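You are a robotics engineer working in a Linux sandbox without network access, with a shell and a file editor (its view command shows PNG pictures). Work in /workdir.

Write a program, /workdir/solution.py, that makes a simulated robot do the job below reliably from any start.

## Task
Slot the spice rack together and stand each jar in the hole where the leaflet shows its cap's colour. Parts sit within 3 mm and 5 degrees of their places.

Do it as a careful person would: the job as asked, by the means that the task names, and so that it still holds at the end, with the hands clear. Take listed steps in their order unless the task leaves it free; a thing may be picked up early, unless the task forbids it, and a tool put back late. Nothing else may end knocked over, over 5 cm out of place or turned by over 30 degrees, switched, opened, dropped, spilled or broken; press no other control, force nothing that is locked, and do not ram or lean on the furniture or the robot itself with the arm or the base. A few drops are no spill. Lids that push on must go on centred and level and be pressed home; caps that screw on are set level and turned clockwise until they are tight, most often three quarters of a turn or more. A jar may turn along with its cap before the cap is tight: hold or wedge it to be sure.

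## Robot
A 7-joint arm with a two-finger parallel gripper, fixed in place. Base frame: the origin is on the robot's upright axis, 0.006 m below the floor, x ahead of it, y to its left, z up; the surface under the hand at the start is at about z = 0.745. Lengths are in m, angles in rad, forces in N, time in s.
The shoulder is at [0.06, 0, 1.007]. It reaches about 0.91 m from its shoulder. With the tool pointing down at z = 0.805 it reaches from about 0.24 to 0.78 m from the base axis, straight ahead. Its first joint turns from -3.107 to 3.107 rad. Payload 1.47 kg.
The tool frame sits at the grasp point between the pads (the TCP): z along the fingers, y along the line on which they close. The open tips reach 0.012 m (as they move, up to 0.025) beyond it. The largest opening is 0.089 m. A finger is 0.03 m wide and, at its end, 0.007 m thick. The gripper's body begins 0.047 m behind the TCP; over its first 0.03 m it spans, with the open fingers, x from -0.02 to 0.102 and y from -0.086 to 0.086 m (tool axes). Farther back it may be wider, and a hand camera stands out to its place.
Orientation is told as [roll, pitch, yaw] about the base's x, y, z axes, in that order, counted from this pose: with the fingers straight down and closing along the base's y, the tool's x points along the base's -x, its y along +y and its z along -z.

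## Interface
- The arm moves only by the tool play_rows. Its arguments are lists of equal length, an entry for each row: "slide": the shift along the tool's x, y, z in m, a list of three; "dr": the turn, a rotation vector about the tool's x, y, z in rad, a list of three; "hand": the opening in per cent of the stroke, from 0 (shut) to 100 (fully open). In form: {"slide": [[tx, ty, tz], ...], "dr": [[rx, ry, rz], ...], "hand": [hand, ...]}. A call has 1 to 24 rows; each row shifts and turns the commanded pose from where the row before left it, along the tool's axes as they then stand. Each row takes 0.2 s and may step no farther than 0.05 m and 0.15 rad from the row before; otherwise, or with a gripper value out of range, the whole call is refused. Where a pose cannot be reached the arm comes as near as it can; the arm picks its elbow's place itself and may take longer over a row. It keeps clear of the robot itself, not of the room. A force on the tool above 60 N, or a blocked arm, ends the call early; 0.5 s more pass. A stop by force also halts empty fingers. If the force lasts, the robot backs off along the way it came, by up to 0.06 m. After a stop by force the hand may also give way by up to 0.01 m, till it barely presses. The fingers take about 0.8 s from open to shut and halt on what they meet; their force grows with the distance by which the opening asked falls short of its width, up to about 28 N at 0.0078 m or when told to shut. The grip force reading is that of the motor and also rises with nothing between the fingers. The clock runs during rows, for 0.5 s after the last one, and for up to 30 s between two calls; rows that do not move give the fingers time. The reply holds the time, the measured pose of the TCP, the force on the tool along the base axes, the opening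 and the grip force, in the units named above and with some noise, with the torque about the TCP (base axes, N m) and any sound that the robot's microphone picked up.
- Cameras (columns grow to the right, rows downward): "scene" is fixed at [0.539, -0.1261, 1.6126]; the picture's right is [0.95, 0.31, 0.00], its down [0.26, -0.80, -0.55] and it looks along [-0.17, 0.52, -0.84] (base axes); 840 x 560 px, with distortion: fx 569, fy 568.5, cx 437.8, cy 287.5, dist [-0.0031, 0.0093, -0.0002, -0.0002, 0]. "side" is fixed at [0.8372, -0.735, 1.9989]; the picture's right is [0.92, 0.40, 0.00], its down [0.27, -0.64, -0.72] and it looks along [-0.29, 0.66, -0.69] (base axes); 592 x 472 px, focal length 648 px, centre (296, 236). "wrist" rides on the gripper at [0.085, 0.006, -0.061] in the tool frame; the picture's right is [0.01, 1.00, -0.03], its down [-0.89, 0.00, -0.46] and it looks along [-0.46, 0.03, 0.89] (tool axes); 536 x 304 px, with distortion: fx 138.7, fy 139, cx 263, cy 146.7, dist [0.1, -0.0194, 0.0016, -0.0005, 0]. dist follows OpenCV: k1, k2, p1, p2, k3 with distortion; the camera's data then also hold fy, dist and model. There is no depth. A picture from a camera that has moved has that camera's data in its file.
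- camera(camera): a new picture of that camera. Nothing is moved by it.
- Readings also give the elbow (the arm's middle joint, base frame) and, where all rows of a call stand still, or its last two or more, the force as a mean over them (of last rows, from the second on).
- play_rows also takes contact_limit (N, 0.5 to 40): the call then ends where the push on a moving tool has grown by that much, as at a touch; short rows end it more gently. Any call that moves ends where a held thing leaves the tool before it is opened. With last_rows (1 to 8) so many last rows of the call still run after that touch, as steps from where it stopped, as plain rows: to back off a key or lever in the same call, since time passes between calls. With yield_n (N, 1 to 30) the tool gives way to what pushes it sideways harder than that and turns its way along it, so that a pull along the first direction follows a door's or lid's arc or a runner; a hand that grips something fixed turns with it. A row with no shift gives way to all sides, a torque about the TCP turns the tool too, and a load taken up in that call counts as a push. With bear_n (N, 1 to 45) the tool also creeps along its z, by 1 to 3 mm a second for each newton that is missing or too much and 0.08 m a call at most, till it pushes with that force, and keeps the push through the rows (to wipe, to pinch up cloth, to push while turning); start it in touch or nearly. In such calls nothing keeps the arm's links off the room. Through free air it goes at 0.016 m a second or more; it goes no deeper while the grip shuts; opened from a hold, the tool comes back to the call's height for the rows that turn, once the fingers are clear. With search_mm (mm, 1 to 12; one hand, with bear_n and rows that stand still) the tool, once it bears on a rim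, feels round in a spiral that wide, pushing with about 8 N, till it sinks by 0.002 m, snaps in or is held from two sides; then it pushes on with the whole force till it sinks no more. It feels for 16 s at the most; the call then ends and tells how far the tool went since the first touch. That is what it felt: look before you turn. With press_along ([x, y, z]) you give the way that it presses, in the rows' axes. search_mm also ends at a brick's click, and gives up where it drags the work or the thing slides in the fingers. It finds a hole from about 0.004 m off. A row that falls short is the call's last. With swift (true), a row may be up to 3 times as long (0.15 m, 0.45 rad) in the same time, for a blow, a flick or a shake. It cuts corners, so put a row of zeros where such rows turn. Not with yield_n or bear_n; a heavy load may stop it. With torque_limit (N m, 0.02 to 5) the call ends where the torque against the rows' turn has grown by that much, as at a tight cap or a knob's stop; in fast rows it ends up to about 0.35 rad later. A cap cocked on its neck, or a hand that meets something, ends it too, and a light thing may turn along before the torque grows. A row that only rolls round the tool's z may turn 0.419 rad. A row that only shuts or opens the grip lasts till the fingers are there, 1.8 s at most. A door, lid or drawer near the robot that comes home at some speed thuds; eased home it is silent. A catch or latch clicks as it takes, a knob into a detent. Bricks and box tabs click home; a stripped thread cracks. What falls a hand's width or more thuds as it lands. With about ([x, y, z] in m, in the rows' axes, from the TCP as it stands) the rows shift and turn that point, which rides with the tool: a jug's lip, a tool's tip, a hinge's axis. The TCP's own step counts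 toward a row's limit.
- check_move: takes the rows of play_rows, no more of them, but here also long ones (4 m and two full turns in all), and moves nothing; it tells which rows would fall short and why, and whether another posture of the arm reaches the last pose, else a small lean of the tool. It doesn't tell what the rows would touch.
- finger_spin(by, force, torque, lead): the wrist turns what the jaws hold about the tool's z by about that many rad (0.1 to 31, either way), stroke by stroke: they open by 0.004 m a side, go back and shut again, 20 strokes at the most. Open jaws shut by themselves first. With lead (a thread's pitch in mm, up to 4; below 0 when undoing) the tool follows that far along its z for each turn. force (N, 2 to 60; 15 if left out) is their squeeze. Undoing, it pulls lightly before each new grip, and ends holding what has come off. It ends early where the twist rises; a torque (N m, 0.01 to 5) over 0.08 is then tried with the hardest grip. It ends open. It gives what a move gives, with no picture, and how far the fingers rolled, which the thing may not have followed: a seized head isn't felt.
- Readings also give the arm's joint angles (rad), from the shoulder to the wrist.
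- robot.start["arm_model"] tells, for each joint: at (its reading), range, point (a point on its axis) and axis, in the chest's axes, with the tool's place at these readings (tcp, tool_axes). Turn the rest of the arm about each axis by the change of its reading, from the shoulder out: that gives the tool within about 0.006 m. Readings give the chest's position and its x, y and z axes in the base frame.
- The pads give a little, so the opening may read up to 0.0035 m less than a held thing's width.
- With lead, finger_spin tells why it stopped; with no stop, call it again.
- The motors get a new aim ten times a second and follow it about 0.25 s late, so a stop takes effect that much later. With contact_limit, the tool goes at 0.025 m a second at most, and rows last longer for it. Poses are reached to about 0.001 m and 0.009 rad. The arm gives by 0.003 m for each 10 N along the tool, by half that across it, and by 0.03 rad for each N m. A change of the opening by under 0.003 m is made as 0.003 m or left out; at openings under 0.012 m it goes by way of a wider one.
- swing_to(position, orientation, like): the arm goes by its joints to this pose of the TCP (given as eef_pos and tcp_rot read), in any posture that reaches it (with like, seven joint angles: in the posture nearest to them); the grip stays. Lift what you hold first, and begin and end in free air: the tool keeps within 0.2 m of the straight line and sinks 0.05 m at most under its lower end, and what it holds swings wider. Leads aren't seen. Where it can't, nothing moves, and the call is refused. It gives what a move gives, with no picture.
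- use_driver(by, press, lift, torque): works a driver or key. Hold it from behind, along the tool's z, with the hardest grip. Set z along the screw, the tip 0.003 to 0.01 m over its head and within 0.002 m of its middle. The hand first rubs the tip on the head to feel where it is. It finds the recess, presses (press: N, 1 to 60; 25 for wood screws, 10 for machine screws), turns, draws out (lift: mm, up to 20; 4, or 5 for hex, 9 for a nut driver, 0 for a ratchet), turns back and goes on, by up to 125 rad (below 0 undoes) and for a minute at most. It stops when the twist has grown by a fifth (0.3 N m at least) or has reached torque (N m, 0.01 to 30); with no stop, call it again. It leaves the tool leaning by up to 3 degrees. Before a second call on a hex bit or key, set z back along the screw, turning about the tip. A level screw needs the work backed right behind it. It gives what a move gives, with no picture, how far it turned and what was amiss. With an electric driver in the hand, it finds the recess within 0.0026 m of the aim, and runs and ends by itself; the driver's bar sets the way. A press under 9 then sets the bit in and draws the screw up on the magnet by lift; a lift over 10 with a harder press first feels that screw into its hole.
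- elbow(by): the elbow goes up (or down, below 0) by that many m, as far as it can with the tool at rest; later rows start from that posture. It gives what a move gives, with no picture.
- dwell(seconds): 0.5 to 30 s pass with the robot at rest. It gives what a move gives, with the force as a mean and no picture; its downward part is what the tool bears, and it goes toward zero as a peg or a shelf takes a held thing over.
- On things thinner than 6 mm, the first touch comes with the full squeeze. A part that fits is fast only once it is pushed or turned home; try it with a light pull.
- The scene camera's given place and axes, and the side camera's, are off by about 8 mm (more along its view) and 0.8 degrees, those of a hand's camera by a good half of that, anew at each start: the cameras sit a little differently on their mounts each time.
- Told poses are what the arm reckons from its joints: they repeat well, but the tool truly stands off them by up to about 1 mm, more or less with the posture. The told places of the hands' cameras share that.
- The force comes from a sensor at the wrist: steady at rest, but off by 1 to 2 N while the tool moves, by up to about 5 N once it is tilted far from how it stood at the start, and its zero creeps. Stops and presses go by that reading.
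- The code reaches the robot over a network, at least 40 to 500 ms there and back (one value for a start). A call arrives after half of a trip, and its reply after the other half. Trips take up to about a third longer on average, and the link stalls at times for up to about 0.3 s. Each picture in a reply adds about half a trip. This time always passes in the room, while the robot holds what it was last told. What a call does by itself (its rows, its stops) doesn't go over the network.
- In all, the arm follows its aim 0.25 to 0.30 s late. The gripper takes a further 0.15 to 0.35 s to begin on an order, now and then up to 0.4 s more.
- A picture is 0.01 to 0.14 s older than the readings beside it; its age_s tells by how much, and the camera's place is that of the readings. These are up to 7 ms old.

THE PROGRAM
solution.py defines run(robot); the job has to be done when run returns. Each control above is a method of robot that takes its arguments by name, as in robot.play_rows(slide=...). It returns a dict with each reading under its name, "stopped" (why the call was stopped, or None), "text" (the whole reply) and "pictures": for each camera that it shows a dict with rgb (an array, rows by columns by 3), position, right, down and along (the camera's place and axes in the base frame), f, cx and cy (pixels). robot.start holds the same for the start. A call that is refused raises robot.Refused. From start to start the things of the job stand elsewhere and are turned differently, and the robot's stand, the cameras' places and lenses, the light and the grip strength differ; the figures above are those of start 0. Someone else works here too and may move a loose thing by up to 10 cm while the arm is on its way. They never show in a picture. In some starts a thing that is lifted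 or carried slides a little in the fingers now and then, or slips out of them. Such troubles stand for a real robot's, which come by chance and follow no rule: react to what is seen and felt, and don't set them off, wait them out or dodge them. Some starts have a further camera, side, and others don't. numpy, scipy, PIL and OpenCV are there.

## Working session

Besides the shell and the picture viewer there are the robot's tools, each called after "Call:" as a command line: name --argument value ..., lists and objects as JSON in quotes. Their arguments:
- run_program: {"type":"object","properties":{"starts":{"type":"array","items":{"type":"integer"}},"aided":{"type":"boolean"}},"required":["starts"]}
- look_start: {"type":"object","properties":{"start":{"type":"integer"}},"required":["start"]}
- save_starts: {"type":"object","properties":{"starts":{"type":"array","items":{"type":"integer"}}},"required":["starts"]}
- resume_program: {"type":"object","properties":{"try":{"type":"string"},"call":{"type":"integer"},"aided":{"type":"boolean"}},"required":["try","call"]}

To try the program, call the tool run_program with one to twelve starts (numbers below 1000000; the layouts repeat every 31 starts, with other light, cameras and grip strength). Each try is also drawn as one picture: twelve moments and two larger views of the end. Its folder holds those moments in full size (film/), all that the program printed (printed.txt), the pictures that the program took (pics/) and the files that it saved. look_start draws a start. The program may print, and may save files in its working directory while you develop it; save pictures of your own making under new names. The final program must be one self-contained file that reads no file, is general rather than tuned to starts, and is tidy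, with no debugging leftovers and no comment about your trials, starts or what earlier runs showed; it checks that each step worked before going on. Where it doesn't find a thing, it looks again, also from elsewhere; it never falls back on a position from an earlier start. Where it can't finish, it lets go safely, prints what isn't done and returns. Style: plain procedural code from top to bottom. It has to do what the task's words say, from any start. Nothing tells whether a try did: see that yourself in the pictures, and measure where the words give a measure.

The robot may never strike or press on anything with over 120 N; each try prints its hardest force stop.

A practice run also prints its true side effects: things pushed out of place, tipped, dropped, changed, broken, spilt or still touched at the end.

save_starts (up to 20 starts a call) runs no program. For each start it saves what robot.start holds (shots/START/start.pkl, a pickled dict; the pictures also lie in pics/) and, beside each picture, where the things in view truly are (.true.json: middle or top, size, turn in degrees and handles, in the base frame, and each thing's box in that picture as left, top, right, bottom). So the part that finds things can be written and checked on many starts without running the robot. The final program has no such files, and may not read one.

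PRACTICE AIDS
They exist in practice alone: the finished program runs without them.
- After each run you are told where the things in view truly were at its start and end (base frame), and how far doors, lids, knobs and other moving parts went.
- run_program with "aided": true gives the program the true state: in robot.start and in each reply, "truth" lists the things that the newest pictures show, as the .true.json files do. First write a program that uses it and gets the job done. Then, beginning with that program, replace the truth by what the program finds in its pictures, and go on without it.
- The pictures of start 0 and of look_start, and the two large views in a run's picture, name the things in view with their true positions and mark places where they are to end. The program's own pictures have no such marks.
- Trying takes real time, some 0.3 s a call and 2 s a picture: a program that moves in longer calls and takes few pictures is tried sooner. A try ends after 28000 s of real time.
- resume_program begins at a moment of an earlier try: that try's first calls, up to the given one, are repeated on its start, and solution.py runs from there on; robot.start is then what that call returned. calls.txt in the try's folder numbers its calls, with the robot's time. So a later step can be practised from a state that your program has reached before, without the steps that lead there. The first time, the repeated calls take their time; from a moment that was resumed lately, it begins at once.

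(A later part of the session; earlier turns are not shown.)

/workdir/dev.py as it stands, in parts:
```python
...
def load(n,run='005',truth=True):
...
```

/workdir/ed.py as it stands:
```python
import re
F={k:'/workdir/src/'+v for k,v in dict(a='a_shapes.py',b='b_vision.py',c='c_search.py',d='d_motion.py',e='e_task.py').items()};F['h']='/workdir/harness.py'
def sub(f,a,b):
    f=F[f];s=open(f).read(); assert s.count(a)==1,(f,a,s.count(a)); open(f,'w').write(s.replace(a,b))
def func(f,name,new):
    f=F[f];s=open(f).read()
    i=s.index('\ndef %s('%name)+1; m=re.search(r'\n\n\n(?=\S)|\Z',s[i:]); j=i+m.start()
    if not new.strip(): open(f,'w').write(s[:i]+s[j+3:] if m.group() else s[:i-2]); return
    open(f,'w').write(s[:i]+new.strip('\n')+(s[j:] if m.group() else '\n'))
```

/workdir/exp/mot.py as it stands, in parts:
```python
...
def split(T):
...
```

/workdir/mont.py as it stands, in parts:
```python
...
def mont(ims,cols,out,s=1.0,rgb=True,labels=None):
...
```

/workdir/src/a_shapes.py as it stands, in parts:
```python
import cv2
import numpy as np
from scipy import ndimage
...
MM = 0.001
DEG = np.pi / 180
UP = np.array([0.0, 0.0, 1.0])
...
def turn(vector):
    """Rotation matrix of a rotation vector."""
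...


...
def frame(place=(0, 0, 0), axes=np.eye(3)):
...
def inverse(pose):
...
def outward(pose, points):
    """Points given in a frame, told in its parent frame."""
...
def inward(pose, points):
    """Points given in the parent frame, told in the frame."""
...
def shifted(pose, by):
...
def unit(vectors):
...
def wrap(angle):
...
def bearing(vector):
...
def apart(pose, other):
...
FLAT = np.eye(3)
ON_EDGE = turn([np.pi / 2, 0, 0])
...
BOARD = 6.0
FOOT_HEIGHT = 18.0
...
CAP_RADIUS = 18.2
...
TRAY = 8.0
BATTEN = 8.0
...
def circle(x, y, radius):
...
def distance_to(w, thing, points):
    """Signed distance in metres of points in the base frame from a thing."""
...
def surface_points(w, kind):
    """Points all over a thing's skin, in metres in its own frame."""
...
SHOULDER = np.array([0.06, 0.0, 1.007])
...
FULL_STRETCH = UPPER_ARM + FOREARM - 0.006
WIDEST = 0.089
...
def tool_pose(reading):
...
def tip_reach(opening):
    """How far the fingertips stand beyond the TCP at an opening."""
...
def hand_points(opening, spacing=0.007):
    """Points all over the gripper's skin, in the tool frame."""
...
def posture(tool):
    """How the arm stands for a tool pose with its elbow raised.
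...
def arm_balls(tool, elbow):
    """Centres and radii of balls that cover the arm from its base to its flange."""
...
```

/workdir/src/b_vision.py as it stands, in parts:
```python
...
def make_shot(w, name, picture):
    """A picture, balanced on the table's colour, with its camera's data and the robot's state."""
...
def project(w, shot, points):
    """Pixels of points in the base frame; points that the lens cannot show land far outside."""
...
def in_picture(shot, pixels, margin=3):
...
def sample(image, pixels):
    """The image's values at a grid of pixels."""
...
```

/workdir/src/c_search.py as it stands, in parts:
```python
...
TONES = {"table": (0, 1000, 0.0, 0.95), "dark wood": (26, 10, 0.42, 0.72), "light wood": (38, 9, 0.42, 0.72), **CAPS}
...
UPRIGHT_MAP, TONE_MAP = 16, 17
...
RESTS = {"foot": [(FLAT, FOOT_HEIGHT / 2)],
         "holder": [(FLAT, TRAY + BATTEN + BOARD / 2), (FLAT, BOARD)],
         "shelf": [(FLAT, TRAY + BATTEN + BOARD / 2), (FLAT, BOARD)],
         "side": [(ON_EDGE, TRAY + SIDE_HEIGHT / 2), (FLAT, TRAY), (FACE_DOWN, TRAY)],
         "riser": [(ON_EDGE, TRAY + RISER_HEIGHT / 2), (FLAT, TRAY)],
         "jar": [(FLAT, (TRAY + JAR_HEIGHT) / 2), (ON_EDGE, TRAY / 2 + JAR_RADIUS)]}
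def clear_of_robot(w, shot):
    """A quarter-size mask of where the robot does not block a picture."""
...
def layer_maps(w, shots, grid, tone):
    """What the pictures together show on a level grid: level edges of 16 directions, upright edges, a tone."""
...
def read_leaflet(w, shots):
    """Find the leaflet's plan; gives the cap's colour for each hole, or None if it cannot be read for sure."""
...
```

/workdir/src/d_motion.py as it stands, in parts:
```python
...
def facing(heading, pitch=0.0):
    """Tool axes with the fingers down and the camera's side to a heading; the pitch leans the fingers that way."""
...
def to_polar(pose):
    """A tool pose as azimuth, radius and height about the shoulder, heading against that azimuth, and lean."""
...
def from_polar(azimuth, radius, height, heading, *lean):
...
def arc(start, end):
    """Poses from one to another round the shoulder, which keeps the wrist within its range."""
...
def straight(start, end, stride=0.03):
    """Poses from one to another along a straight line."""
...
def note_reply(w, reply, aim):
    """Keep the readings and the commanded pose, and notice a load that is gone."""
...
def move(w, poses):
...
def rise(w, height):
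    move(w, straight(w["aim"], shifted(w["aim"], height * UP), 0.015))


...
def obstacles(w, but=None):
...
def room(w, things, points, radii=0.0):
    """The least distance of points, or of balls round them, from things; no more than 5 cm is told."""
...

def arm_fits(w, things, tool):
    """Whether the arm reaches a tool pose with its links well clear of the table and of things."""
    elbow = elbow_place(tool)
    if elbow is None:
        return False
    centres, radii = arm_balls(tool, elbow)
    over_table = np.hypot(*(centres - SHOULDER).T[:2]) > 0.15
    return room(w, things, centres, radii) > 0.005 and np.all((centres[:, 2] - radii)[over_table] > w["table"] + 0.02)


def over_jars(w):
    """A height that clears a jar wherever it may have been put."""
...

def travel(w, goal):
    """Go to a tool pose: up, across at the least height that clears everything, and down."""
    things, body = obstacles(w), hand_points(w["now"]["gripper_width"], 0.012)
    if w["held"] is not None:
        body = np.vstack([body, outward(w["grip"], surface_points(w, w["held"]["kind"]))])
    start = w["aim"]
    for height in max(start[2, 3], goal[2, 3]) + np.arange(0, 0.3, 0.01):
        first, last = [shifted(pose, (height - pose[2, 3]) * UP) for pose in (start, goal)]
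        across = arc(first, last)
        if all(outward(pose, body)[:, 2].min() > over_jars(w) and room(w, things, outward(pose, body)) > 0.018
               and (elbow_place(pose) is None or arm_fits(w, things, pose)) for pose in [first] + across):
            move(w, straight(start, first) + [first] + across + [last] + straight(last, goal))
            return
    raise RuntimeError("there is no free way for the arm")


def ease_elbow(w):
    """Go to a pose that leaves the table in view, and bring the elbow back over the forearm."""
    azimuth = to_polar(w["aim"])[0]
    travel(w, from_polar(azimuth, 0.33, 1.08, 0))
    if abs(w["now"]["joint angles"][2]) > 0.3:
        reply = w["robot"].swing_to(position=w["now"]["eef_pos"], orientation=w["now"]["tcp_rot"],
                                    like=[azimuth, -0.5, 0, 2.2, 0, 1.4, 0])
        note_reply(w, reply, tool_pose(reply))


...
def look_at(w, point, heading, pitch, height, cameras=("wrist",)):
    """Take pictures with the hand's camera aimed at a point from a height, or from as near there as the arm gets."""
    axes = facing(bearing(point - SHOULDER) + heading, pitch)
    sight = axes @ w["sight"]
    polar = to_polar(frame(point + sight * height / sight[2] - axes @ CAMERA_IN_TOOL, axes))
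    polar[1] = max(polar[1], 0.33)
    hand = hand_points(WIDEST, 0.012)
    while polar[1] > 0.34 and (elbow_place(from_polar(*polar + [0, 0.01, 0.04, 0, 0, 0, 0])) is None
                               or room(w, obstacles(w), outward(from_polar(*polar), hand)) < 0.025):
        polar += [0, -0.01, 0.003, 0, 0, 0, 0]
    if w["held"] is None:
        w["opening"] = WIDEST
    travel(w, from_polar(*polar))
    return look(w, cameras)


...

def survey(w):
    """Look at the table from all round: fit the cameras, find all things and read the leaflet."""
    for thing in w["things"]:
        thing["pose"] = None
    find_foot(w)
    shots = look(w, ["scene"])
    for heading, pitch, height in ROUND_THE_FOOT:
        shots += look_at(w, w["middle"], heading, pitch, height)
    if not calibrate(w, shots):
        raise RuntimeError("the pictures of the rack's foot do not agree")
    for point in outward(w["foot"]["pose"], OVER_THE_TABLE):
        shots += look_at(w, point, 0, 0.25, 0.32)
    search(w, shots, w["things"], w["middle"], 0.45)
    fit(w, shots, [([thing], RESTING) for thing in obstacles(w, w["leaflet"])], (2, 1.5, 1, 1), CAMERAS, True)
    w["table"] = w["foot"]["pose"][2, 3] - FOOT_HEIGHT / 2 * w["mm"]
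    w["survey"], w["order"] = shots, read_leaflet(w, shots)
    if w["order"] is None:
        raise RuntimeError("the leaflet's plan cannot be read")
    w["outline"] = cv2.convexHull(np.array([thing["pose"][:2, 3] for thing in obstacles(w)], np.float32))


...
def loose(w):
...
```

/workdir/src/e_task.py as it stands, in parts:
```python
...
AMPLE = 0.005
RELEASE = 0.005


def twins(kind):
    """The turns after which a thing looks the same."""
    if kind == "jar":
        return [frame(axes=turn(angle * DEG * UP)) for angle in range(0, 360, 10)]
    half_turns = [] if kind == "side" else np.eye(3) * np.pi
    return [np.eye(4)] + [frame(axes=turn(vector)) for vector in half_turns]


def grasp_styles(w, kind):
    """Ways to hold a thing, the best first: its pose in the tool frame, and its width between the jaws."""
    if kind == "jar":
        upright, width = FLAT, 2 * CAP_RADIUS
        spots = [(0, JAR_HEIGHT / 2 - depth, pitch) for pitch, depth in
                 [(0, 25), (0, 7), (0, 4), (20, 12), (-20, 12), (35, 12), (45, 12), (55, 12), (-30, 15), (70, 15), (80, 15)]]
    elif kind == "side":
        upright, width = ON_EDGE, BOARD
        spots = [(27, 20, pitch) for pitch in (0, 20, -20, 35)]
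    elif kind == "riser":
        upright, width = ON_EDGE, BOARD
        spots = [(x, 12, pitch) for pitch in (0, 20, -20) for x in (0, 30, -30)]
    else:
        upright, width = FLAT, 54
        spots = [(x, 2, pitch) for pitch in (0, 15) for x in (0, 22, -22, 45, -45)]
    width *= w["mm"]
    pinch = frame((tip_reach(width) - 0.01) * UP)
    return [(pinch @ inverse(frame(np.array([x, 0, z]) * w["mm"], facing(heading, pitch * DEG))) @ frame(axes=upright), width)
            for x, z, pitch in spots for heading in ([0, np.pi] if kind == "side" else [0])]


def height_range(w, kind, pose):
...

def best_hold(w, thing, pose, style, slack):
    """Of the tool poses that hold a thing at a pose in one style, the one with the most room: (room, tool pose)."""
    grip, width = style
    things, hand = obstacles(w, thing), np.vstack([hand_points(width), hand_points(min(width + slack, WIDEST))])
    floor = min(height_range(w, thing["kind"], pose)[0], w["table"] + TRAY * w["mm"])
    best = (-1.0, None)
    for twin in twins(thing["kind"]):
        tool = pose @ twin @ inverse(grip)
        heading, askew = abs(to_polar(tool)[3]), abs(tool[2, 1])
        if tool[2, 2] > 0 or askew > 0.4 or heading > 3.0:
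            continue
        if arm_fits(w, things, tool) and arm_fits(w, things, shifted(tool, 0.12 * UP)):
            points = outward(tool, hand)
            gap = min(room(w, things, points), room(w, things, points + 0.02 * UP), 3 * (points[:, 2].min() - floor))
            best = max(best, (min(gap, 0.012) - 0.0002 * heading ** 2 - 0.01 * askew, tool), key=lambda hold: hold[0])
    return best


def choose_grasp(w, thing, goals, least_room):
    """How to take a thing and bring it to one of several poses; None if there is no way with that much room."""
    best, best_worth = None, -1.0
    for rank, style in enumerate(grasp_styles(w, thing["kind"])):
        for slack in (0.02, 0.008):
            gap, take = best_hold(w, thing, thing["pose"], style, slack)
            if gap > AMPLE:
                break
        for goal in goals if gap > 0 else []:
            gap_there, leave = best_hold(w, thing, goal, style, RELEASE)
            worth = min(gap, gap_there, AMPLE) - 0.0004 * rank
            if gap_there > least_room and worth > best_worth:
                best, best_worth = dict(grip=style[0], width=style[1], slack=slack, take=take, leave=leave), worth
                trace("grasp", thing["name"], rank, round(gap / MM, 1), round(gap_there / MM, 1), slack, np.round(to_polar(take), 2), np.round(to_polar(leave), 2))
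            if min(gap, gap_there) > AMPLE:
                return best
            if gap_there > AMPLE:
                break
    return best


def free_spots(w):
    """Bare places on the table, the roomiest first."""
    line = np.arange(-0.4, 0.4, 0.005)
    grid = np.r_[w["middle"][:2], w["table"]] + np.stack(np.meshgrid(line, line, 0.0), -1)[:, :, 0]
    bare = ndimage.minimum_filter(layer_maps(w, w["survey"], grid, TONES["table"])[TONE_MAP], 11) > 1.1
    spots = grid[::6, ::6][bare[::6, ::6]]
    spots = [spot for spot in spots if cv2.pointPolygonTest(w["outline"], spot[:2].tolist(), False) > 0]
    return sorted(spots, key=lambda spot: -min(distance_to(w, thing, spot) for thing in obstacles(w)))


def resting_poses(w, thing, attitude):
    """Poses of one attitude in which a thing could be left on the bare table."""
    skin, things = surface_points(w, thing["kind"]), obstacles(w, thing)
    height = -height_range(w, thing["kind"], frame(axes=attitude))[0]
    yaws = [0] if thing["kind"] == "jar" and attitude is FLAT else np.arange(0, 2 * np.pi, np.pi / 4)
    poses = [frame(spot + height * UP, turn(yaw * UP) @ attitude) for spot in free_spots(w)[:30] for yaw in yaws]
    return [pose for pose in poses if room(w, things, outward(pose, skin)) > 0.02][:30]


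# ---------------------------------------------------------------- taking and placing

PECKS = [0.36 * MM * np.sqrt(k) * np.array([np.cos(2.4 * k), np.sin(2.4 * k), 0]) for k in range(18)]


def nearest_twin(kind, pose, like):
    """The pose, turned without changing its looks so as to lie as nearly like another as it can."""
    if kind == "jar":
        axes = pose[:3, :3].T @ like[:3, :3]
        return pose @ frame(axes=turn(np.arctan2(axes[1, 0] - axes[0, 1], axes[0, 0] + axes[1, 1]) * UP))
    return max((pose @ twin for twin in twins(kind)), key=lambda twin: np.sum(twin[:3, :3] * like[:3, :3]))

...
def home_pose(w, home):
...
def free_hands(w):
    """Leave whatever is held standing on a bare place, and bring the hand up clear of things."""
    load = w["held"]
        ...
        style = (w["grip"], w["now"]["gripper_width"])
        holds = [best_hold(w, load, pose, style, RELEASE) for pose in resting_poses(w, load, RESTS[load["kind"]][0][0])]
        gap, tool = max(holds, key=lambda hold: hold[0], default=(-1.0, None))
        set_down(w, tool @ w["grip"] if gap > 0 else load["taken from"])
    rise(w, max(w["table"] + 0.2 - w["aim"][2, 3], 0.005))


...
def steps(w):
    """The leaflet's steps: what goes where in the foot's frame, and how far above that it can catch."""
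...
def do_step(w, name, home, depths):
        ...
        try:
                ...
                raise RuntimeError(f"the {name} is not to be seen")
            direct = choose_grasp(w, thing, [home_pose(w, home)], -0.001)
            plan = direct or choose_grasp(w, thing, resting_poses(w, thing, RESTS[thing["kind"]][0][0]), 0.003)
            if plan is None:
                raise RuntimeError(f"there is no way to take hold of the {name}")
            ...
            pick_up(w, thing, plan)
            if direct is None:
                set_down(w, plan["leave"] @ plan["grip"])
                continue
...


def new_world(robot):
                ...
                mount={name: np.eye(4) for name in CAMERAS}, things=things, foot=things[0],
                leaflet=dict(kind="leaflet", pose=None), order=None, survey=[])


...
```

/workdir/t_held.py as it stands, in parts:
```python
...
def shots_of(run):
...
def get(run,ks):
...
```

```bash
cd /workdir && python3 - <<'EOF'
from ed import *
func('d','arm_fits','''
def links_clear(w, things, tool):
    """Whether the arm's links keep well clear of the table and of things at a tool pose."""
    centres, radii = arm_balls(tool, posture(tool)[0])
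    over_table = np.hypot(*(centres - SHOULDER).T[:2]) > 0.15
    return room(w, things, centres, radii) > 0.005 and np.all((centres[:, 2] - radii)[over_table] > w["table"] + 0.02)


def at_ease(tool):
    """Whether the arm takes a tool pose away from its limits and from a straight wrist."""
    _, stretch, bend, twist = posture(tool)
    heading = to_polar(tool)[3]
    return 0.19 < stretch < FULL_STRETCH and bend > 0.15 and abs(heading + wrap(twist - heading)) < 2.97


def within_reach(tool):
    """The tool pose, drawn in towards the shoulder if the arm is too short for it."""
    while FULL_STRETCH + 0.002 < posture(tool)[1] and to_polar(tool)[1] > 0.3:
        tool = shifted(tool, 0.003 * unit((SHOULDER - tool[:3, 3]) * [1, 1, 0]))
    return tool
''')
func('d','travel','''
def travel(w, goal):
    """Go to a tool pose in free air: up, across at the least height that clears everything, and down."""
    things, body = obstacles(w), hand_points(w["now"]["gripper_width"], 0.012)
    if w["held"] is not None:
        body = np.vstack([body, outward(w["grip"], surface_points(w, w["held"]["kind"]))])
    start = w["aim"]
    for height in max(start[2, 3], goal[2, 3]) + np.arange(0, 0.3, 0.01):
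        first, last = [shifted(pose, (height - pose[2, 3]) * UP) for pose in (start, goal)]
        across = [first] + arc(first, last) + [last]
        if all(outward(pose, body)[:, 2].min() > over_jars(w) and room(w, things, outward(pose, body)) > 0.018
               and links_clear(w, things, pose) for pose in map(within_reach, across)):
            move(w, [within_reach(pose) for pose in straight(start, first) + across + straight(last, goal)])
            if abs(w["now"]["joint angles"][2]) > 0.6:
                trace("elbow", w["now"]["joint angles"])
                note_reply(w, w["robot"].elbow(by=0.1), w["aim"])
                trace("  now", w["now"]["joint angles"])
            return
    raise RuntimeError("there is no free way for the arm")
''')
func('d','ease_elbow','''
def stand_back(w):
    """Go to a pose that leaves the table in view, and unwind the arm's joints there."""
    azimuth = to_polar(w["aim"])[0]
    travel(w, from_polar(azimuth, 0.33, 1.08, 0))
    if np.abs(w["now"]["joint angles"][2::2]).max() > 0.5:
        with contextlib.suppress(w["robot"].Refused):
            reply = w["robot"].swing_to(position=w["now"]["eef_pos"], orientation=w["now"]["tcp_rot"],
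                                        like=[azimuth, -0.5, 0, 2.2, 0, 1.4, 0])
            note_reply(w, reply, tool_pose(reply))
''')
s=open(F['d']).read().replace('ease_elbow','stand_back');open(F['d'],'w').write(s)
s=open(F['e']).read().replace('ease_elbow','stand_back');open(F['e'],'w').write(s)
sub('a','import cv2\n','import contextlib\n\nimport cv2\n')
sub('d','''(elbow_place(from_polar(*polar + [0, 0.01, 0.04, 0, 0, 0, 0])) is None''','''(posture(from_polar(*polar))[1] > FULL_STRETCH - 0.01''')
sub('d','''    move(w, straight(w["aim"], shifted(w["aim"], height * UP), 0.015))''','''    move(w, [within_reach(pose) for pose in straight(w["aim"], shifted(w["aim"], height * UP), 0.015)])''')

func('e','grasp_styles','''
def grasp_styles(w, kind):
    """Ways to hold a thing, the best first: its pose in the tool frame, and its width between the jaws."""
    upright, width, spots = GRASPS[kind]
    width *= w["mm"]
    pinch = frame((tip_reach(width) - 0.01) * UP)
    tools = [frame(np.array([x, 0, z]) * w["mm"], facing(heading, pitch * DEG))
             for x, z, pitch in spots for heading in ([0, np.pi] if kind == "side" else [0])]
    return [(pinch @ inverse(tool) @ frame(axes=upright), width) for tool in tools]
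''')
sub('e','''RELEASE = 0.005
''','''RELEASE = 0.005

# How each thing stands, its width between the jaws, and where it is pinched: ahead, height, the fingers' pitch.
BY_THE_EDGES = (FLAT, 54, [(x, 2, pitch) for pitch in (0, 15) for x in (26, 0, -26, 45, -45)])
GRASPS = {
    "side": (ON_EDGE, BOARD, [(27, 20, pitch) for pitch in (0, 20, -20, 35)]),
    "riser": (ON_EDGE, BOARD, [(x, 12, pitch) for pitch in (0, 20, -20) for x in (26, 0, -26)]),
    "shelf": BY_THE_EDGES,
    "holder": BY_THE_EDGES,
    "jar": (FLAT, 2 * CAP_RADIUS, [(0, 18, 0), (0, 36, 0), (0, 39, 0), (0, 31, 20), (0, 31, -20), (0, 31, 35),
                                   (0, 31, 45), (4, 15, -45), (4, 15, -30), (-4, 15, 65), (0, 31, 55),
                                   (0, 0, -90), (0, 0, 90), (3, 0, -115)]),
}
''')
func('e','best_hold','''
def best_hold(w, thing, poses, style, slack):
    """Of the tool poses that hold a thing in one style at one of some poses, a roomy one: (room, tool pose)."""
    grip, width = style
    things, hand = obstacles(w, thing), np.vstack([hand_points(width), hand_points(min(width + slack, WIDEST))])
    best = (-1.0, None)
    for pose in poses:
        floor = min(height_range(w, thing["kind"], pose)[0], w["table"] + TRAY * w["mm"])
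        for tool in sorted(pose @ twins(thing["kind"]) @ inverse(grip), key=lambda tool: -tool[:2, 0] @ tool[:2, 3]):
            cost = 0.0002 * wrap(bearing(tool[:, 0]) - bearing(tool[:, 3])) ** 2 + 0.01 * abs(tool[2, 1])
            if tool[2, 2] > 0 or abs(tool[2, 1]) > 0.4 or best[0] > 0.012 - cost:
                continue
            if all(at_ease(at) and links_clear(w, things, at) for at in (tool, shifted(tool, 0.1 * UP))):
                points = outward(tool, hand)
                gap = min(room(w, things, points), room(w, things, points + 0.02 * UP),
                          3 * (points[:, 2].min() - floor), 0.012)
                best = max(best, (gap - cost, tool), key=lambda hold: hold[0])
        if best[0] > AMPLE:
            break
    return best


def ways_to_leave(w, thing, goals, least_room):
    """The styles of grasp that can leave a thing at one of some poses: (rank, style, room, tool pose)."""
    ways = [(rank, style, *best_hold(w, thing, goals, style, RELEASE))
            for rank, style in enumerate(grasp_styles(w, thing["kind"]))]
    return [way for way in ways if way[2] > least_room]
''')
func('e','choose_grasp','''
def choose_grasp(w, thing, pose, ways):
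    """How best to take a thing from a pose so as to leave it in one of some ways; None if it cannot be done."""
    best, best_worth = None, -1.0
    for rank, style, gap_there, leave in ways:
        for slack, cost in [(0.02, 0.0004 * rank), (0.008, 0.0004 * rank + 0.0002)]:
            if min(gap_there, AMPLE) - cost > best_worth:
                gap, take = best_hold(w, thing, [pose], style, slack)
                worth = min(gap, gap_there, AMPLE) - cost
                if gap > 0 and worth > best_worth:
                    best, best_worth = dict(grip=style[0], width=style[1], slack=slack, take=take, leave=leave), worth
                    trace("note", best, rank=rank, gap=gap, there=gap_there)
    return best
''')
func('e','free_spots','''
def free_spots(w, thing):
    """Bare places spread over the table, those with the most room for a thing first."""
    line = np.arange(-0.4, 0.4, 0.005)
    grid = np.r_[w["middle"][:2], w["table"]] + np.stack(np.meshgrid(line, line, 0.0), -1)[:, :, 0]
    bare = ndimage.minimum_filter(layer_maps(w, w["survey"], grid, TONES["table"])[TONE_MAP], 11) > 1.1
    spots = [spot for spot in grid[::4, ::4][bare[::4, ::4]]
             if cv2.pointPolygonTest(w["outline"], spot[:2].tolist(), False) > 0]
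    chosen = []
    for spot in sorted(spots, key=lambda spot: -min(distance_to(w, other, spot) for other in obstacles(w, thing))):
        if all(np.linalg.norm(spot - other) > 0.05 for other in chosen):
            chosen.append(spot)
    return chosen[:20]
''')
func('e','resting_poses','''
def resting_poses(w, thing, attitude):
    """Poses of one attitude in which a thing could be left on the bare table."""
    skin, things = surface_points(w, thing["kind"]), obstacles(w, thing)
    height = -height_range(w, thing["kind"], frame(axes=attitude))[0]
    yaws = [0] if thing["kind"] == "jar" and attitude is FLAT else np.arange(0, 2 * np.pi, np.pi / 4)
    poses = [frame(spot + height * UP, turn(yaw * UP) @ attitude) for spot in free_spots(w, thing) for yaw in yaws]
    return [pose for pose in poses if room(w, things, outward(pose, skin)) > 0.02]


def plan_move(w, thing, goal):
    """How to bring a thing to a goal, or else to a stop on the table where it can be gripped anew."""
    ways = ways_to_leave(w, thing, [goal], -0.001)
    for attitude, _ in RESTS[thing["kind"]][:1] + RESTS[thing["kind"]][:2] + [(None, 0)]:
        plan = choose_grasp(w, thing, thing["pose"], ways)
        if plan or attitude is None:
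            return plan
        stops = [pose for pose in resting_poses(w, thing, attitude) if choose_grasp(w, thing, pose, ways)]
        ways = ways_to_leave(w, thing, stops, 0.003)
''')
sub('e','''            direct = choose_grasp(w, thing, [home_pose(w, home)], -0.001)
            plan = direct or choose_grasp(w, thing, resting_poses(w, thing, RESTS[thing["kind"]][0][0]), 0.003)
''','''            plan = plan_move(w, thing, home_pose(w, home))
            trace("plan", thing["name"], plan)
''')
sub('e','''            if direct is None:
''','''            if apart(plan["leave"] @ plan["grip"], home_pose(w, home)) > 0.01:
''')
sub('e','''        holds = [best_hold(w, load, pose, style, RELEASE) for pose in resting_poses(w, load, RESTS[load["kind"]][0][0])]
        gap, tool = max(holds, key=lambda hold: hold[0], default=(-1.0, None))
''','''        gap, tool = best_hold(w, load, resting_poses(w, load, RESTS[load["kind"]][0][0]), style, RELEASE)
''')
EOF
cat >> dev.py <<'EOF'
def plan_text(p):
    return 'None' if p is None else 'rank %d gap %.1f there %.1f slack %s take %s leave %s'%(p['rank'],p['gap']/MM,p['there']/MM,p['slack'],np.round(to_polar(p['take'])[:6],2),np.round(to_polar(p['leave'])[:6],2))
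QUIET=[False]
def trace(*a,**k):
    if a[0]=='note': a[1].update(k); return
    if not QUIET[0]: print(*a)
def step_world(run,k):
    w,_,files=pickle.load(open(f'/workdir/runs/{run}/step{k:02d}.pkl','rb'))
    w['survey']=[make_shot(*pickle.load(open(f'/workdir/runs/{run}/'+f.split('/')[-1] if not os.path.exists(f) else f,'rb'))) for f in files]
    return w
import os
EOF
cat > t_plan.py <<'EOF'
from dev import *
for run in sys.argv[1:]:
  for f in sorted(glob.glob(f'runs/{run}/step*.pkl')):
    k=int(f[-6:-4]);w=step_world(run,k)
    name,home,_=steps(w)[k-1]
    thing=min((t for t in loose(w) if t['name']==name),key=lambda t:apart(t['pose'],home_pose(w,home)))
    t=time.time();p=plan_move(w,thing,home_pose(w,home))
    print(run,k,name.ljust(10),plan_text(p),'' if p is None or apart(p['leave']@p['grip'],home_pose(w,home))<.01 else 'STOP','%.1fs'%(time.time()-t))
EOF
python3 t_plan.py 009_start2 009_start3 009_start6 009_start13
```

```text
009_start2 1 side       rank 0 gap 10.8 there 11.9 slack 0.02 take [ 0.76  0.6   0.83  2.37  0.   -0.  ] leave [ 0.61  0.61  0.83 -0.63 -0.   -0.  ]  0.1s
009_start2 2 side       rank 0 gap 11.0 there 12.0 slack 0.02 take [ 0.97  0.51  0.83  2.16 -0.    0.  ] leave [ 0.2   0.51  0.83 -0.24 -0.   -0.  ]  0.1s
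009_start2 3 riser      rank 1 gap 12.0 there 11.7 slack 0.02 take [ 0.03  0.39  0.8  -0.11 -0.   -0.  ] leave [ 0.43  0.54  0.8   1.11 -0.    0.  ]  0.1s
009_start2 4 shelf      rank 0 gap 7.7 there 4.6 slack 0.008 take [ 0.94  0.7   0.76 -0.93 -0.    0.  ] leave [ 0.46  0.57  0.82  1.09 -0.    0.  ]  0.1s
009_start2 5 holder     rank 0 gap 9.4 there 1.8 slack 0.02 take [ 0.86  0.64  0.76 -0.84 -0.    0.  ] leave [ 0.52  0.51  0.79  1.03 -0.    0.  ]  0.2s
009_start2 6 holder     rank 1 gap 11.9 there 11.7 slack 0.02 take [-0.09  0.38  0.77  0.05  0.    0.  ] leave [ 0.42  0.56  0.85  1.13 -0.    0.  ]  0.1s
009_start2 7 green jar  rank 0 gap 12.0 there 11.9 slack 0.02 take [ 0.61  0.34  0.81 -0.08 -0.   -0.  ] leave [ 0.55  0.6   0.88  0.47 -0.    0.  ]  0.4s
009_start2 8 orange jar rank 0 gap 11.9 there 11.8 slack 0.02 take [ 0.93  0.4   0.81  0.59  0.   -0.  ] leave [ 0.49  0.58  0.88  0.89 -0.    0.  ]  0.8s
009_start2 9 brown jar  rank 3 gap 12.0 there 11.7 slack 0.02 take [-0.09  0.71  0.82  0.04 -0.   -0.35] leave [ 0.41  0.56  0.89  1.14  0.   -0.35]  1.2s
009_start2 10 purple jar rank 0 gap 12.0 there 11.7 slack 0.02 take [-0.28  0.43  0.81  0.   -0.   -0.  ] leave [0.34 0.54 0.88 1.21 0.   0.  ]  1.1s
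009_start2 11 teal jar   rank 0 gap 12.0 there 11.7 slack 0.02 take [ 0.76  0.44  0.81 -0.11  0.    0.  ] leave [0.26 0.53 0.88 1.11 0.   0.  ]  1.1s
009_start2 12 red jar    rank 0 gap 12.0 there 6.8 slack 0.02 take [-0.04  0.59  0.81  0.01 -0.   -0.  ] leave [0.62 0.54 0.83 1.8  0.   0.  ]  1.0s
009_start2 13 pink jar   rank 2 gap 12.0 there 2.3 slack 0.02 take [ 0.8   0.38  0.84 -0.04  0.   -0.  ] leave [0.56 0.52 0.85 0.47 0.   0.  ]  2.6s
009_start2 14 blue jar   rank 3 gap 12.0 there 2.4 slack 0.02 take [ 0.35  0.34  0.83 -0.2  -0.   -0.35] leave [ 0.47  0.49  0.84  0.55  0.   -0.35]  2.9s
009_start3 1 side       None  0.8s
009_start3 2 side       None  0.7s
009_start6 1 side       rank 0 gap 10.5 there 12.0 slack 0.02 take [1.31 0.63 0.83 2.6  0.   0.  ] leave [ 1.19  0.68  0.83 -0.47 -0.   -0.  ]  0.1s
009_start6 2 side       rank 0 gap 10.7 there 12.0 slack 0.02 take [1.45 0.52 0.83 2.46 0.   0.  ] leave [ 0.85  0.61  0.83 -0.13 -0.   -0.  ]  0.0s
009_start6 3 riser      rank 0 gap 12.0 there 9.9 slack 0.02 take [ 0.72  0.56  0.8   0.12  0.   -0.  ] leave [ 1.06  0.63  0.8   1.22 -0.    0.  ]  0.1s
009_start6 4 shelf      rank 0 gap 5.6 there 4.1 slack 0.02 take [ 1.5   0.7   0.78 -0.75 -0.    0.  ] leave [ 1.05  0.65  0.82  1.23 -0.    0.  ]  0.2s
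009_start6 5 holder     rank 0 gap 6.8 there 0.4 slack 0.02 take [ 1.4   0.65  0.78 -0.65 -0.    0.  ] leave [ 1.09  0.59  0.8   1.19 -0.    0.  ]  0.2s
009_start6 6 holder     rank 3 gap 6.8 there 11.7 slack 0.02 take [ 0.6   0.58  0.78  0.22 -0.    0.  ] leave [ 1.08  0.66  0.85  1.21 -0.    0.  ]  0.2s
009_start6 7 green jar  None  8.6s
009_start13 1 side       rank 0 gap 10.3 there 12.0 slack 0.02 take [ 1.16  0.6   0.85  2.8  -0.    0.  ] leave [ 1.02  0.63  0.84 -0.27  0.   -0.  ]  0.0s
009_start13 2 side       rank 0 gap 10.4 there 12.0 slack 0.02 take [ 1.27  0.46  0.85  2.69 -0.    0.  ] leave [ 0.62  0.61  0.84  0.12  0.   -0.  ]  0.0s
009_start13 3 riser      rank 1 gap 11.5 there 11.5 slack 0.02 take [ 0.86  0.43  0.82  1.42 -0.   -0.  ] leave [ 0.82  0.6   0.81  1.5  -0.   -0.  ]  0.1s
009_start13 4 shelf      rank 0 gap 5.7 there 4.3 slack 0.02 take [ 1.38  0.65  0.78 -0.48 -0.    0.  ] leave [ 0.86  0.62  0.83  1.46 -0.   -0.  ]  0.2s
009_start13 5 holder     rank 0 gap 9.5 there 1.5 slack 0.02 take [ 0.81  0.35  0.78 -1.55 -0.    0.  ] leave [ 0.88  0.55  0.81  1.44 -0.   -0.  ]  0.2s
009_start13 6 holder     rank 0 gap 10.1 there 11.5 slack 0.02 take [ 1.26  0.61  0.78 -0.42  0.    0.  ] leave [ 0.86  0.62  0.86  1.46 -0.   -0.  ]  0.1s
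009_start13 7 black jar  rank 6 gap 12.0 there 11.9 slack 0.02 take [ 0.47  0.84  0.83  0.    0.   -0.79] leave [ 0.97  0.63  0.91 -0.75  0.   -0.79]  0.5s
009_start13 8 orange jar rank 0 gap 12.0 there 11.6 slack 0.02 take [ 0.33  0.35  0.82  0.04 -0.    0.  ] leave [ 0.89  0.63  0.9   1.25 -0.   -0.  ]  0.9s
009_start13 9 brown jar  rank 0 gap 12.0 there 11.5 slack 0.02 take [ 0.46  0.52  0.83  0.23 -0.    0.  ] leave [ 0.82  0.62  0.9   1.5  -0.   -0.  ]  1.1s
009_start13 10 yellow jar rank 0 gap 12.0 there 11.5 slack 0.02 take [ 0.41  0.41  0.83 -0.12 -0.    0.  ] leave [ 0.75  0.62  0.9  -1.57  0.    0.  ]  1.2s
009_start13 11 teal jar   rank 0 gap 12.0 there 11.6 slack 0.02 take [ 0.18  0.45  0.83 -0.06  0.    0.  ] leave [ 0.67  0.62  0.9  -1.5   0.    0.  ]  1.2s
009_start13 12 red jar    rank 0 gap 12.0 there 6.5 slack 0.02 take [ 0.35  0.57  0.83 -0.03 -0.   -0.  ] leave [ 0.99  0.56  0.84  2.2  -0.   -0.  ]  1.0s
009_start13 13 pink jar   rank 6 gap 11.8 there 6.7 slack 0.02 take [ 0.35  0.49  0.84 -0.97 -0.   -0.79] leave [ 0.9   0.55  0.85  1.07  0.   -0.79]  2.6s
009_start13 14 blue jar   rank 6 gap 11.8 there 5.1 slack 0.02 take [ 0.39  0.63  0.84  0.88 -0.   -0.79] leave [ 0.81  0.54  0.85  1.16  0.   -0.79]  3.1s
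009_start13 15 green jar  rank 3 gap 0.5 there 1.3 slack 0.008 take [ 0.71  0.7   0.84  1.18 -0.   -0.35] leave [ 0.74  0.54  0.85  1.05  0.   -0.35]  4.5s
009_start13 16 purple jar rank 3 gap 12.0 there 6.2 slack 0.02 take [ 0.47  0.65  0.84 -0.03 -0.   -0.35] leave [ 0.66  0.55  0.85  1.49 -0.   -0.35]  2.8s
```

```bash
cd /workdir && cat >> dev.py <<'EOF'
def top_view(w,shots=None,marks=(),z=0,res=0.002,span=0.55):
    line=np.arange(-span,span,res)
    grid=np.r_[w['middle'][:2],w['table']+z]+np.stack(np.meshgrid(line,-line,0.0),-1)[:,:,0]
    L=[]
    for s in shots or w['survey']:
        px=project(w,s,grid);seen=in_picture(s,px)*sample(clear_of_robot(w,s),px/4)>0.9
        c=sample(s['image'],px);c[~seen]=np.nan;L.append(c)
    import warnings;warnings.simplefilter('ignore')
    im=np.clip(np.nan_to_num(np.nanmedian(L,0))*170,0,255).astype(np.uint8)
    P=lambda p:(int((p[0]-w['middle'][0]+span)/res),int((-(p[1]-w['middle'][1])+span)/res))
    for t in obstacles(w):
        for p in outward(t['pose'],surface_points(w,t['kind']))[::3]: cv2.circle(im,P(p),0,(255,0,255),-1)
    for r in (.3,.5,.68): cv2.circle(im,P(SHOULDER),int(r/res),(0,200,255),1)
    cv2.polylines(im,[np.array([P(p) for p in w['outline'][:,0]])],True,(255,255,0))
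    for p in marks: cv2.circle(im,P(p),4,(0,255,0),-1)
    return im
EOF
cat > t_a.py <<'EOF'
from dev import *
ims=[]
for run,k in [('009_start3',1),('009_start6',7),('009_start2',1),('009_start13',7)]:
    w=step_world(run,k)
    ims.append(top_view(w,marks=free_spots(w,None)))
mont(ims,2,'v/a.png',1)
EOF
python3 t_a.py
```

```text
(no output)
```

View /workdir/v/a.png

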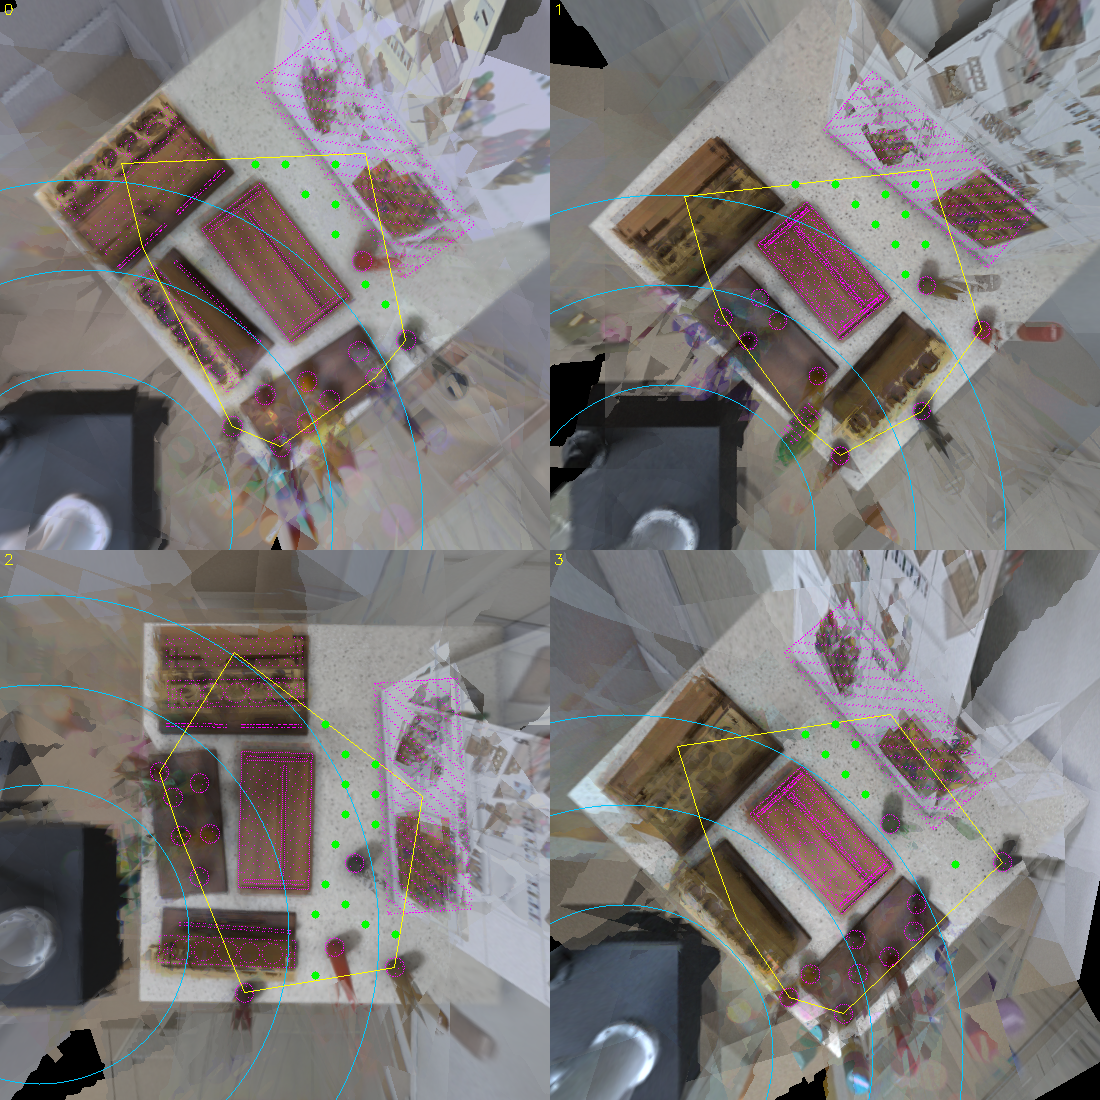

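```bash
cd /workdir && cat > t_a.py <<'EOF'
from t_held import *
ims=[]
for run,a,b in [('009_start6',203,315),('009_start2',224,385),('009_start13',192,391)]:
    w0=step_world(run,1)
    w,S=get(run,[k for k in shots_of(run) if a<=k<=b])
    S=[s for s in S if s['name']=='wrist'][:30]
    im=top_view(w0,S,z=0.012,res=0.0013,span=0.42)
    ims.append(np.clip(im*1.6,0,255).astype(np.uint8))
    for t in w0['things'][1:7]: print(t['name'],np.round(inward(w0['foot']['pose'],t['pose'][:3,3])/w0['mm']),end=' ')
    print()
mont(ims,2,'v/a.png',1)
EOF
python3 t_a.py
```

```text
holder [283. -44.  10.] holder [-231. -114.   10.] riser [210. -52.  29.] side [-166. -186.   54.] side [-175.  -36.   53.] shelf [-316. -117.   10.] 
holder [-252.  -85.   10.] holder [263. -89.  11.] riser [215. -74.  28.] side [-185. -162.   54.] side [-188.  -12.   52.] shelf [-333.  -90.   10.] 
holder [  -1. -228.   10.] holder [-250.  -77.   10.] riser [  -2. -158.   30.] side [-186. -150.   54.] side [-195.   -0.   53.] shelf [-332.  -81.   10.] 
```

View /workdir/v/a.png

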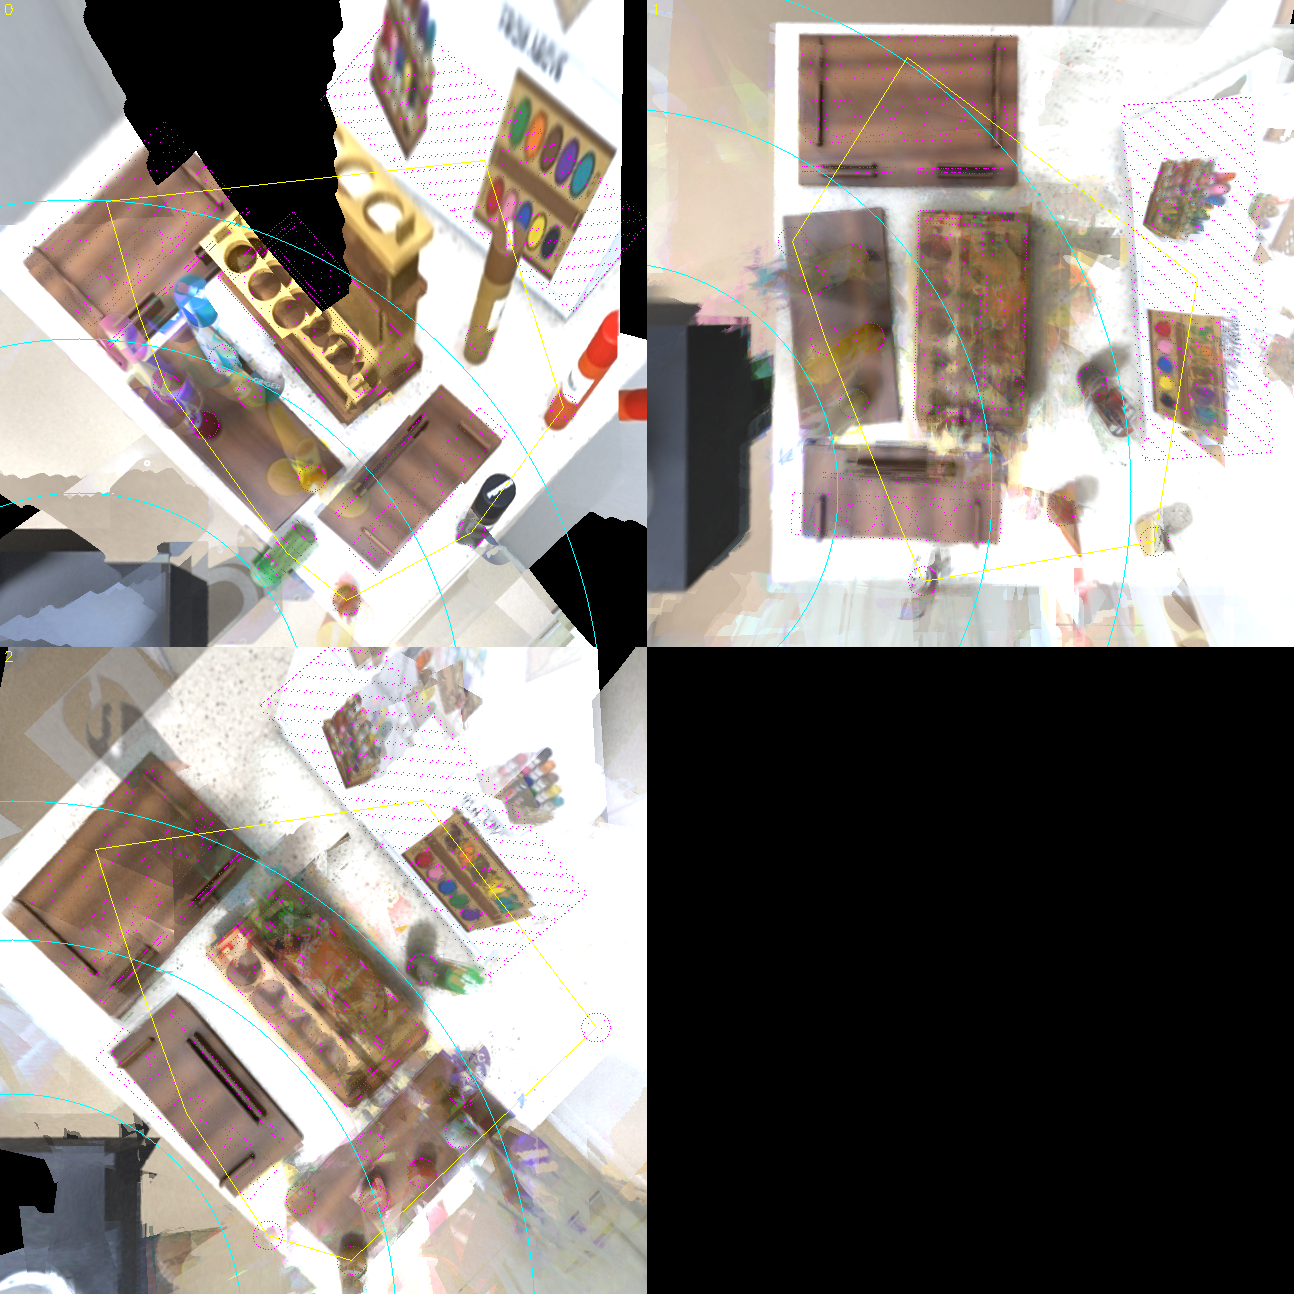

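```bash
cd /workdir && python3 - <<'EOF'
from ed import *
func('e','free_spots','')
func('e','resting_poses','''
def resting_poses(w, thing, attitude):
    """Poses of one attitude in which a thing can be left for a while: on the foot, or where a flat board lay."""
    spots, things = w["beds"], obstacles(w, thing)
    if thing["kind"] in ("side", "riser"):
        spots = [home_pose(w, frame([x, -15, FOOT_HEIGHT / 2])) for x in (0, -50, 50)]
        things = [other for other in things if other is not w["foot"]]
    height = -height_range(w, thing["kind"], frame(axes=attitude))[0]
    yaws = [0] if attitude is FLAT else np.arange(0, 2 * np.pi, np.pi / 6)
    poses = [spot @ frame(height * UP, turn(yaw * UP) @ attitude) for spot in spots for yaw in yaws]
    return [pose for pose in poses if room(w, things, outward(pose, surface_points(w, thing["kind"]))) > 0.015]
''')
sub('e','''[(27, 20, pitch) for pitch in (0, 20, -20, 35)]''','''[(x, z, pitch) for x, z, pitches in [(27, 20, (0, 20, -20, 35)), (-25, -18, (0, 15))]
                              for pitch in pitches]''')
sub('e','''(0, 31, 45), (4, 15, -45), (4, 15, -30), (-4, 15, 65), (0, 31, 55),
                                   (0, 0, -90), (0, 0, 90), (3, 0, -115)]''','''(0, 31, 45), (4, 15, -45), (4, 15, -30), (-2, 15, 65), (0, 31, 55),
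                                   (0, 0, -90), (0, 0, 90), (2, 0, -65), (-2, 0, 115)]''')
sub('d','''    w["survey"], w["order"] = shots, read_leaflet(w, shots)
''','''    w["order"] = read_leaflet(w, shots)
''')
sub('d','''    w["outline"] = cv2.convexHull(np.array([thing["pose"][:2, 3] for thing in obstacles(w)], np.float32))
''','''    w["beds"] = beds(w)
''')
sub('d','''def survey(w):''','''def beds(w):
    """Level places on the trays under the flat boards, the most central first."""
    boards = [thing["pose"] for thing in obstacles(w) if thing["kind"] in ("shelf", "holder")]
    spots = [pose @ frame(np.array([x, 0, -BOARD / 2 - BATTEN]) * w["mm"]) for pose in boards for x in (0, -50, 50)]
    return sorted(spots, key=lambda spot: sum(apart(spot, other) for other in boards))


def survey(w):''')
sub('e','order=None, survey=[])','order=None, beds=[])')
EOF
python3 - <<'EOF'
import re
s=open('/workdir/dev.py').read()
i=s.index('def step_world');j=s.index('import os\n',i)
s=s[:i]+'''def step_world(run,k):
    w=pickle.load(open(f'/workdir/runs/{run}/step{k:02d}.pkl','rb'))[0]
    if 'beds' not in w: w['beds']=beds(pickle.load(open(f'/workdir/runs/{run}/step01.pkl','rb'))[0])
    return w
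'''+s[j:]
s=s.replace("    cv2.polylines(im,[np.array([P(p) for p in w['outline'][:,0]])],True,(255,255,0))\n","")
open('/workdir/dev.py','w').write(s)
EOF
cd /workdir; python3 t_plan.py 009_start3 009_start6 | grep -E 'side|jar'
```

```text
009_start3 1 side       rank 0 gap 10.5 there 11.4 slack 0.02 take [1.25 0.67 0.84 2.66 0.   0.  ] leave [ 0.89  0.62  0.85 -1.79  0.   -0.  ] STOP 0.7s
009_start3 2 side       rank 3 gap 11.9 there 11.6 slack 0.02 take [ 0.63  0.72  0.83 -0.62  0.   -0.35] leave [ 0.88  0.62  0.85  1.36 -0.   -0.35] STOP 0.5s
009_start6 1 side       rank 0 gap 10.5 there 12.0 slack 0.02 take [1.31 0.63 0.83 2.6  0.   0.  ] leave [ 1.19  0.68  0.83 -0.47 -0.   -0.  ]  0.1s
009_start6 2 side       rank 0 gap 10.7 there 12.0 slack 0.02 take [1.45 0.52 0.83 2.46 0.   0.  ] leave [ 0.85  0.61  0.83 -0.13 -0.   -0.  ]  0.1s
009_start6 7 green jar  rank 11 gap 7.3 there 11.5 slack 0.02 take [ 0.69  0.35  0.78  0.12 -0.   -0.  ] leave [ 1.43  0.63  0.78 -1.72 -0.    0.  ] STOP 24.6s
```

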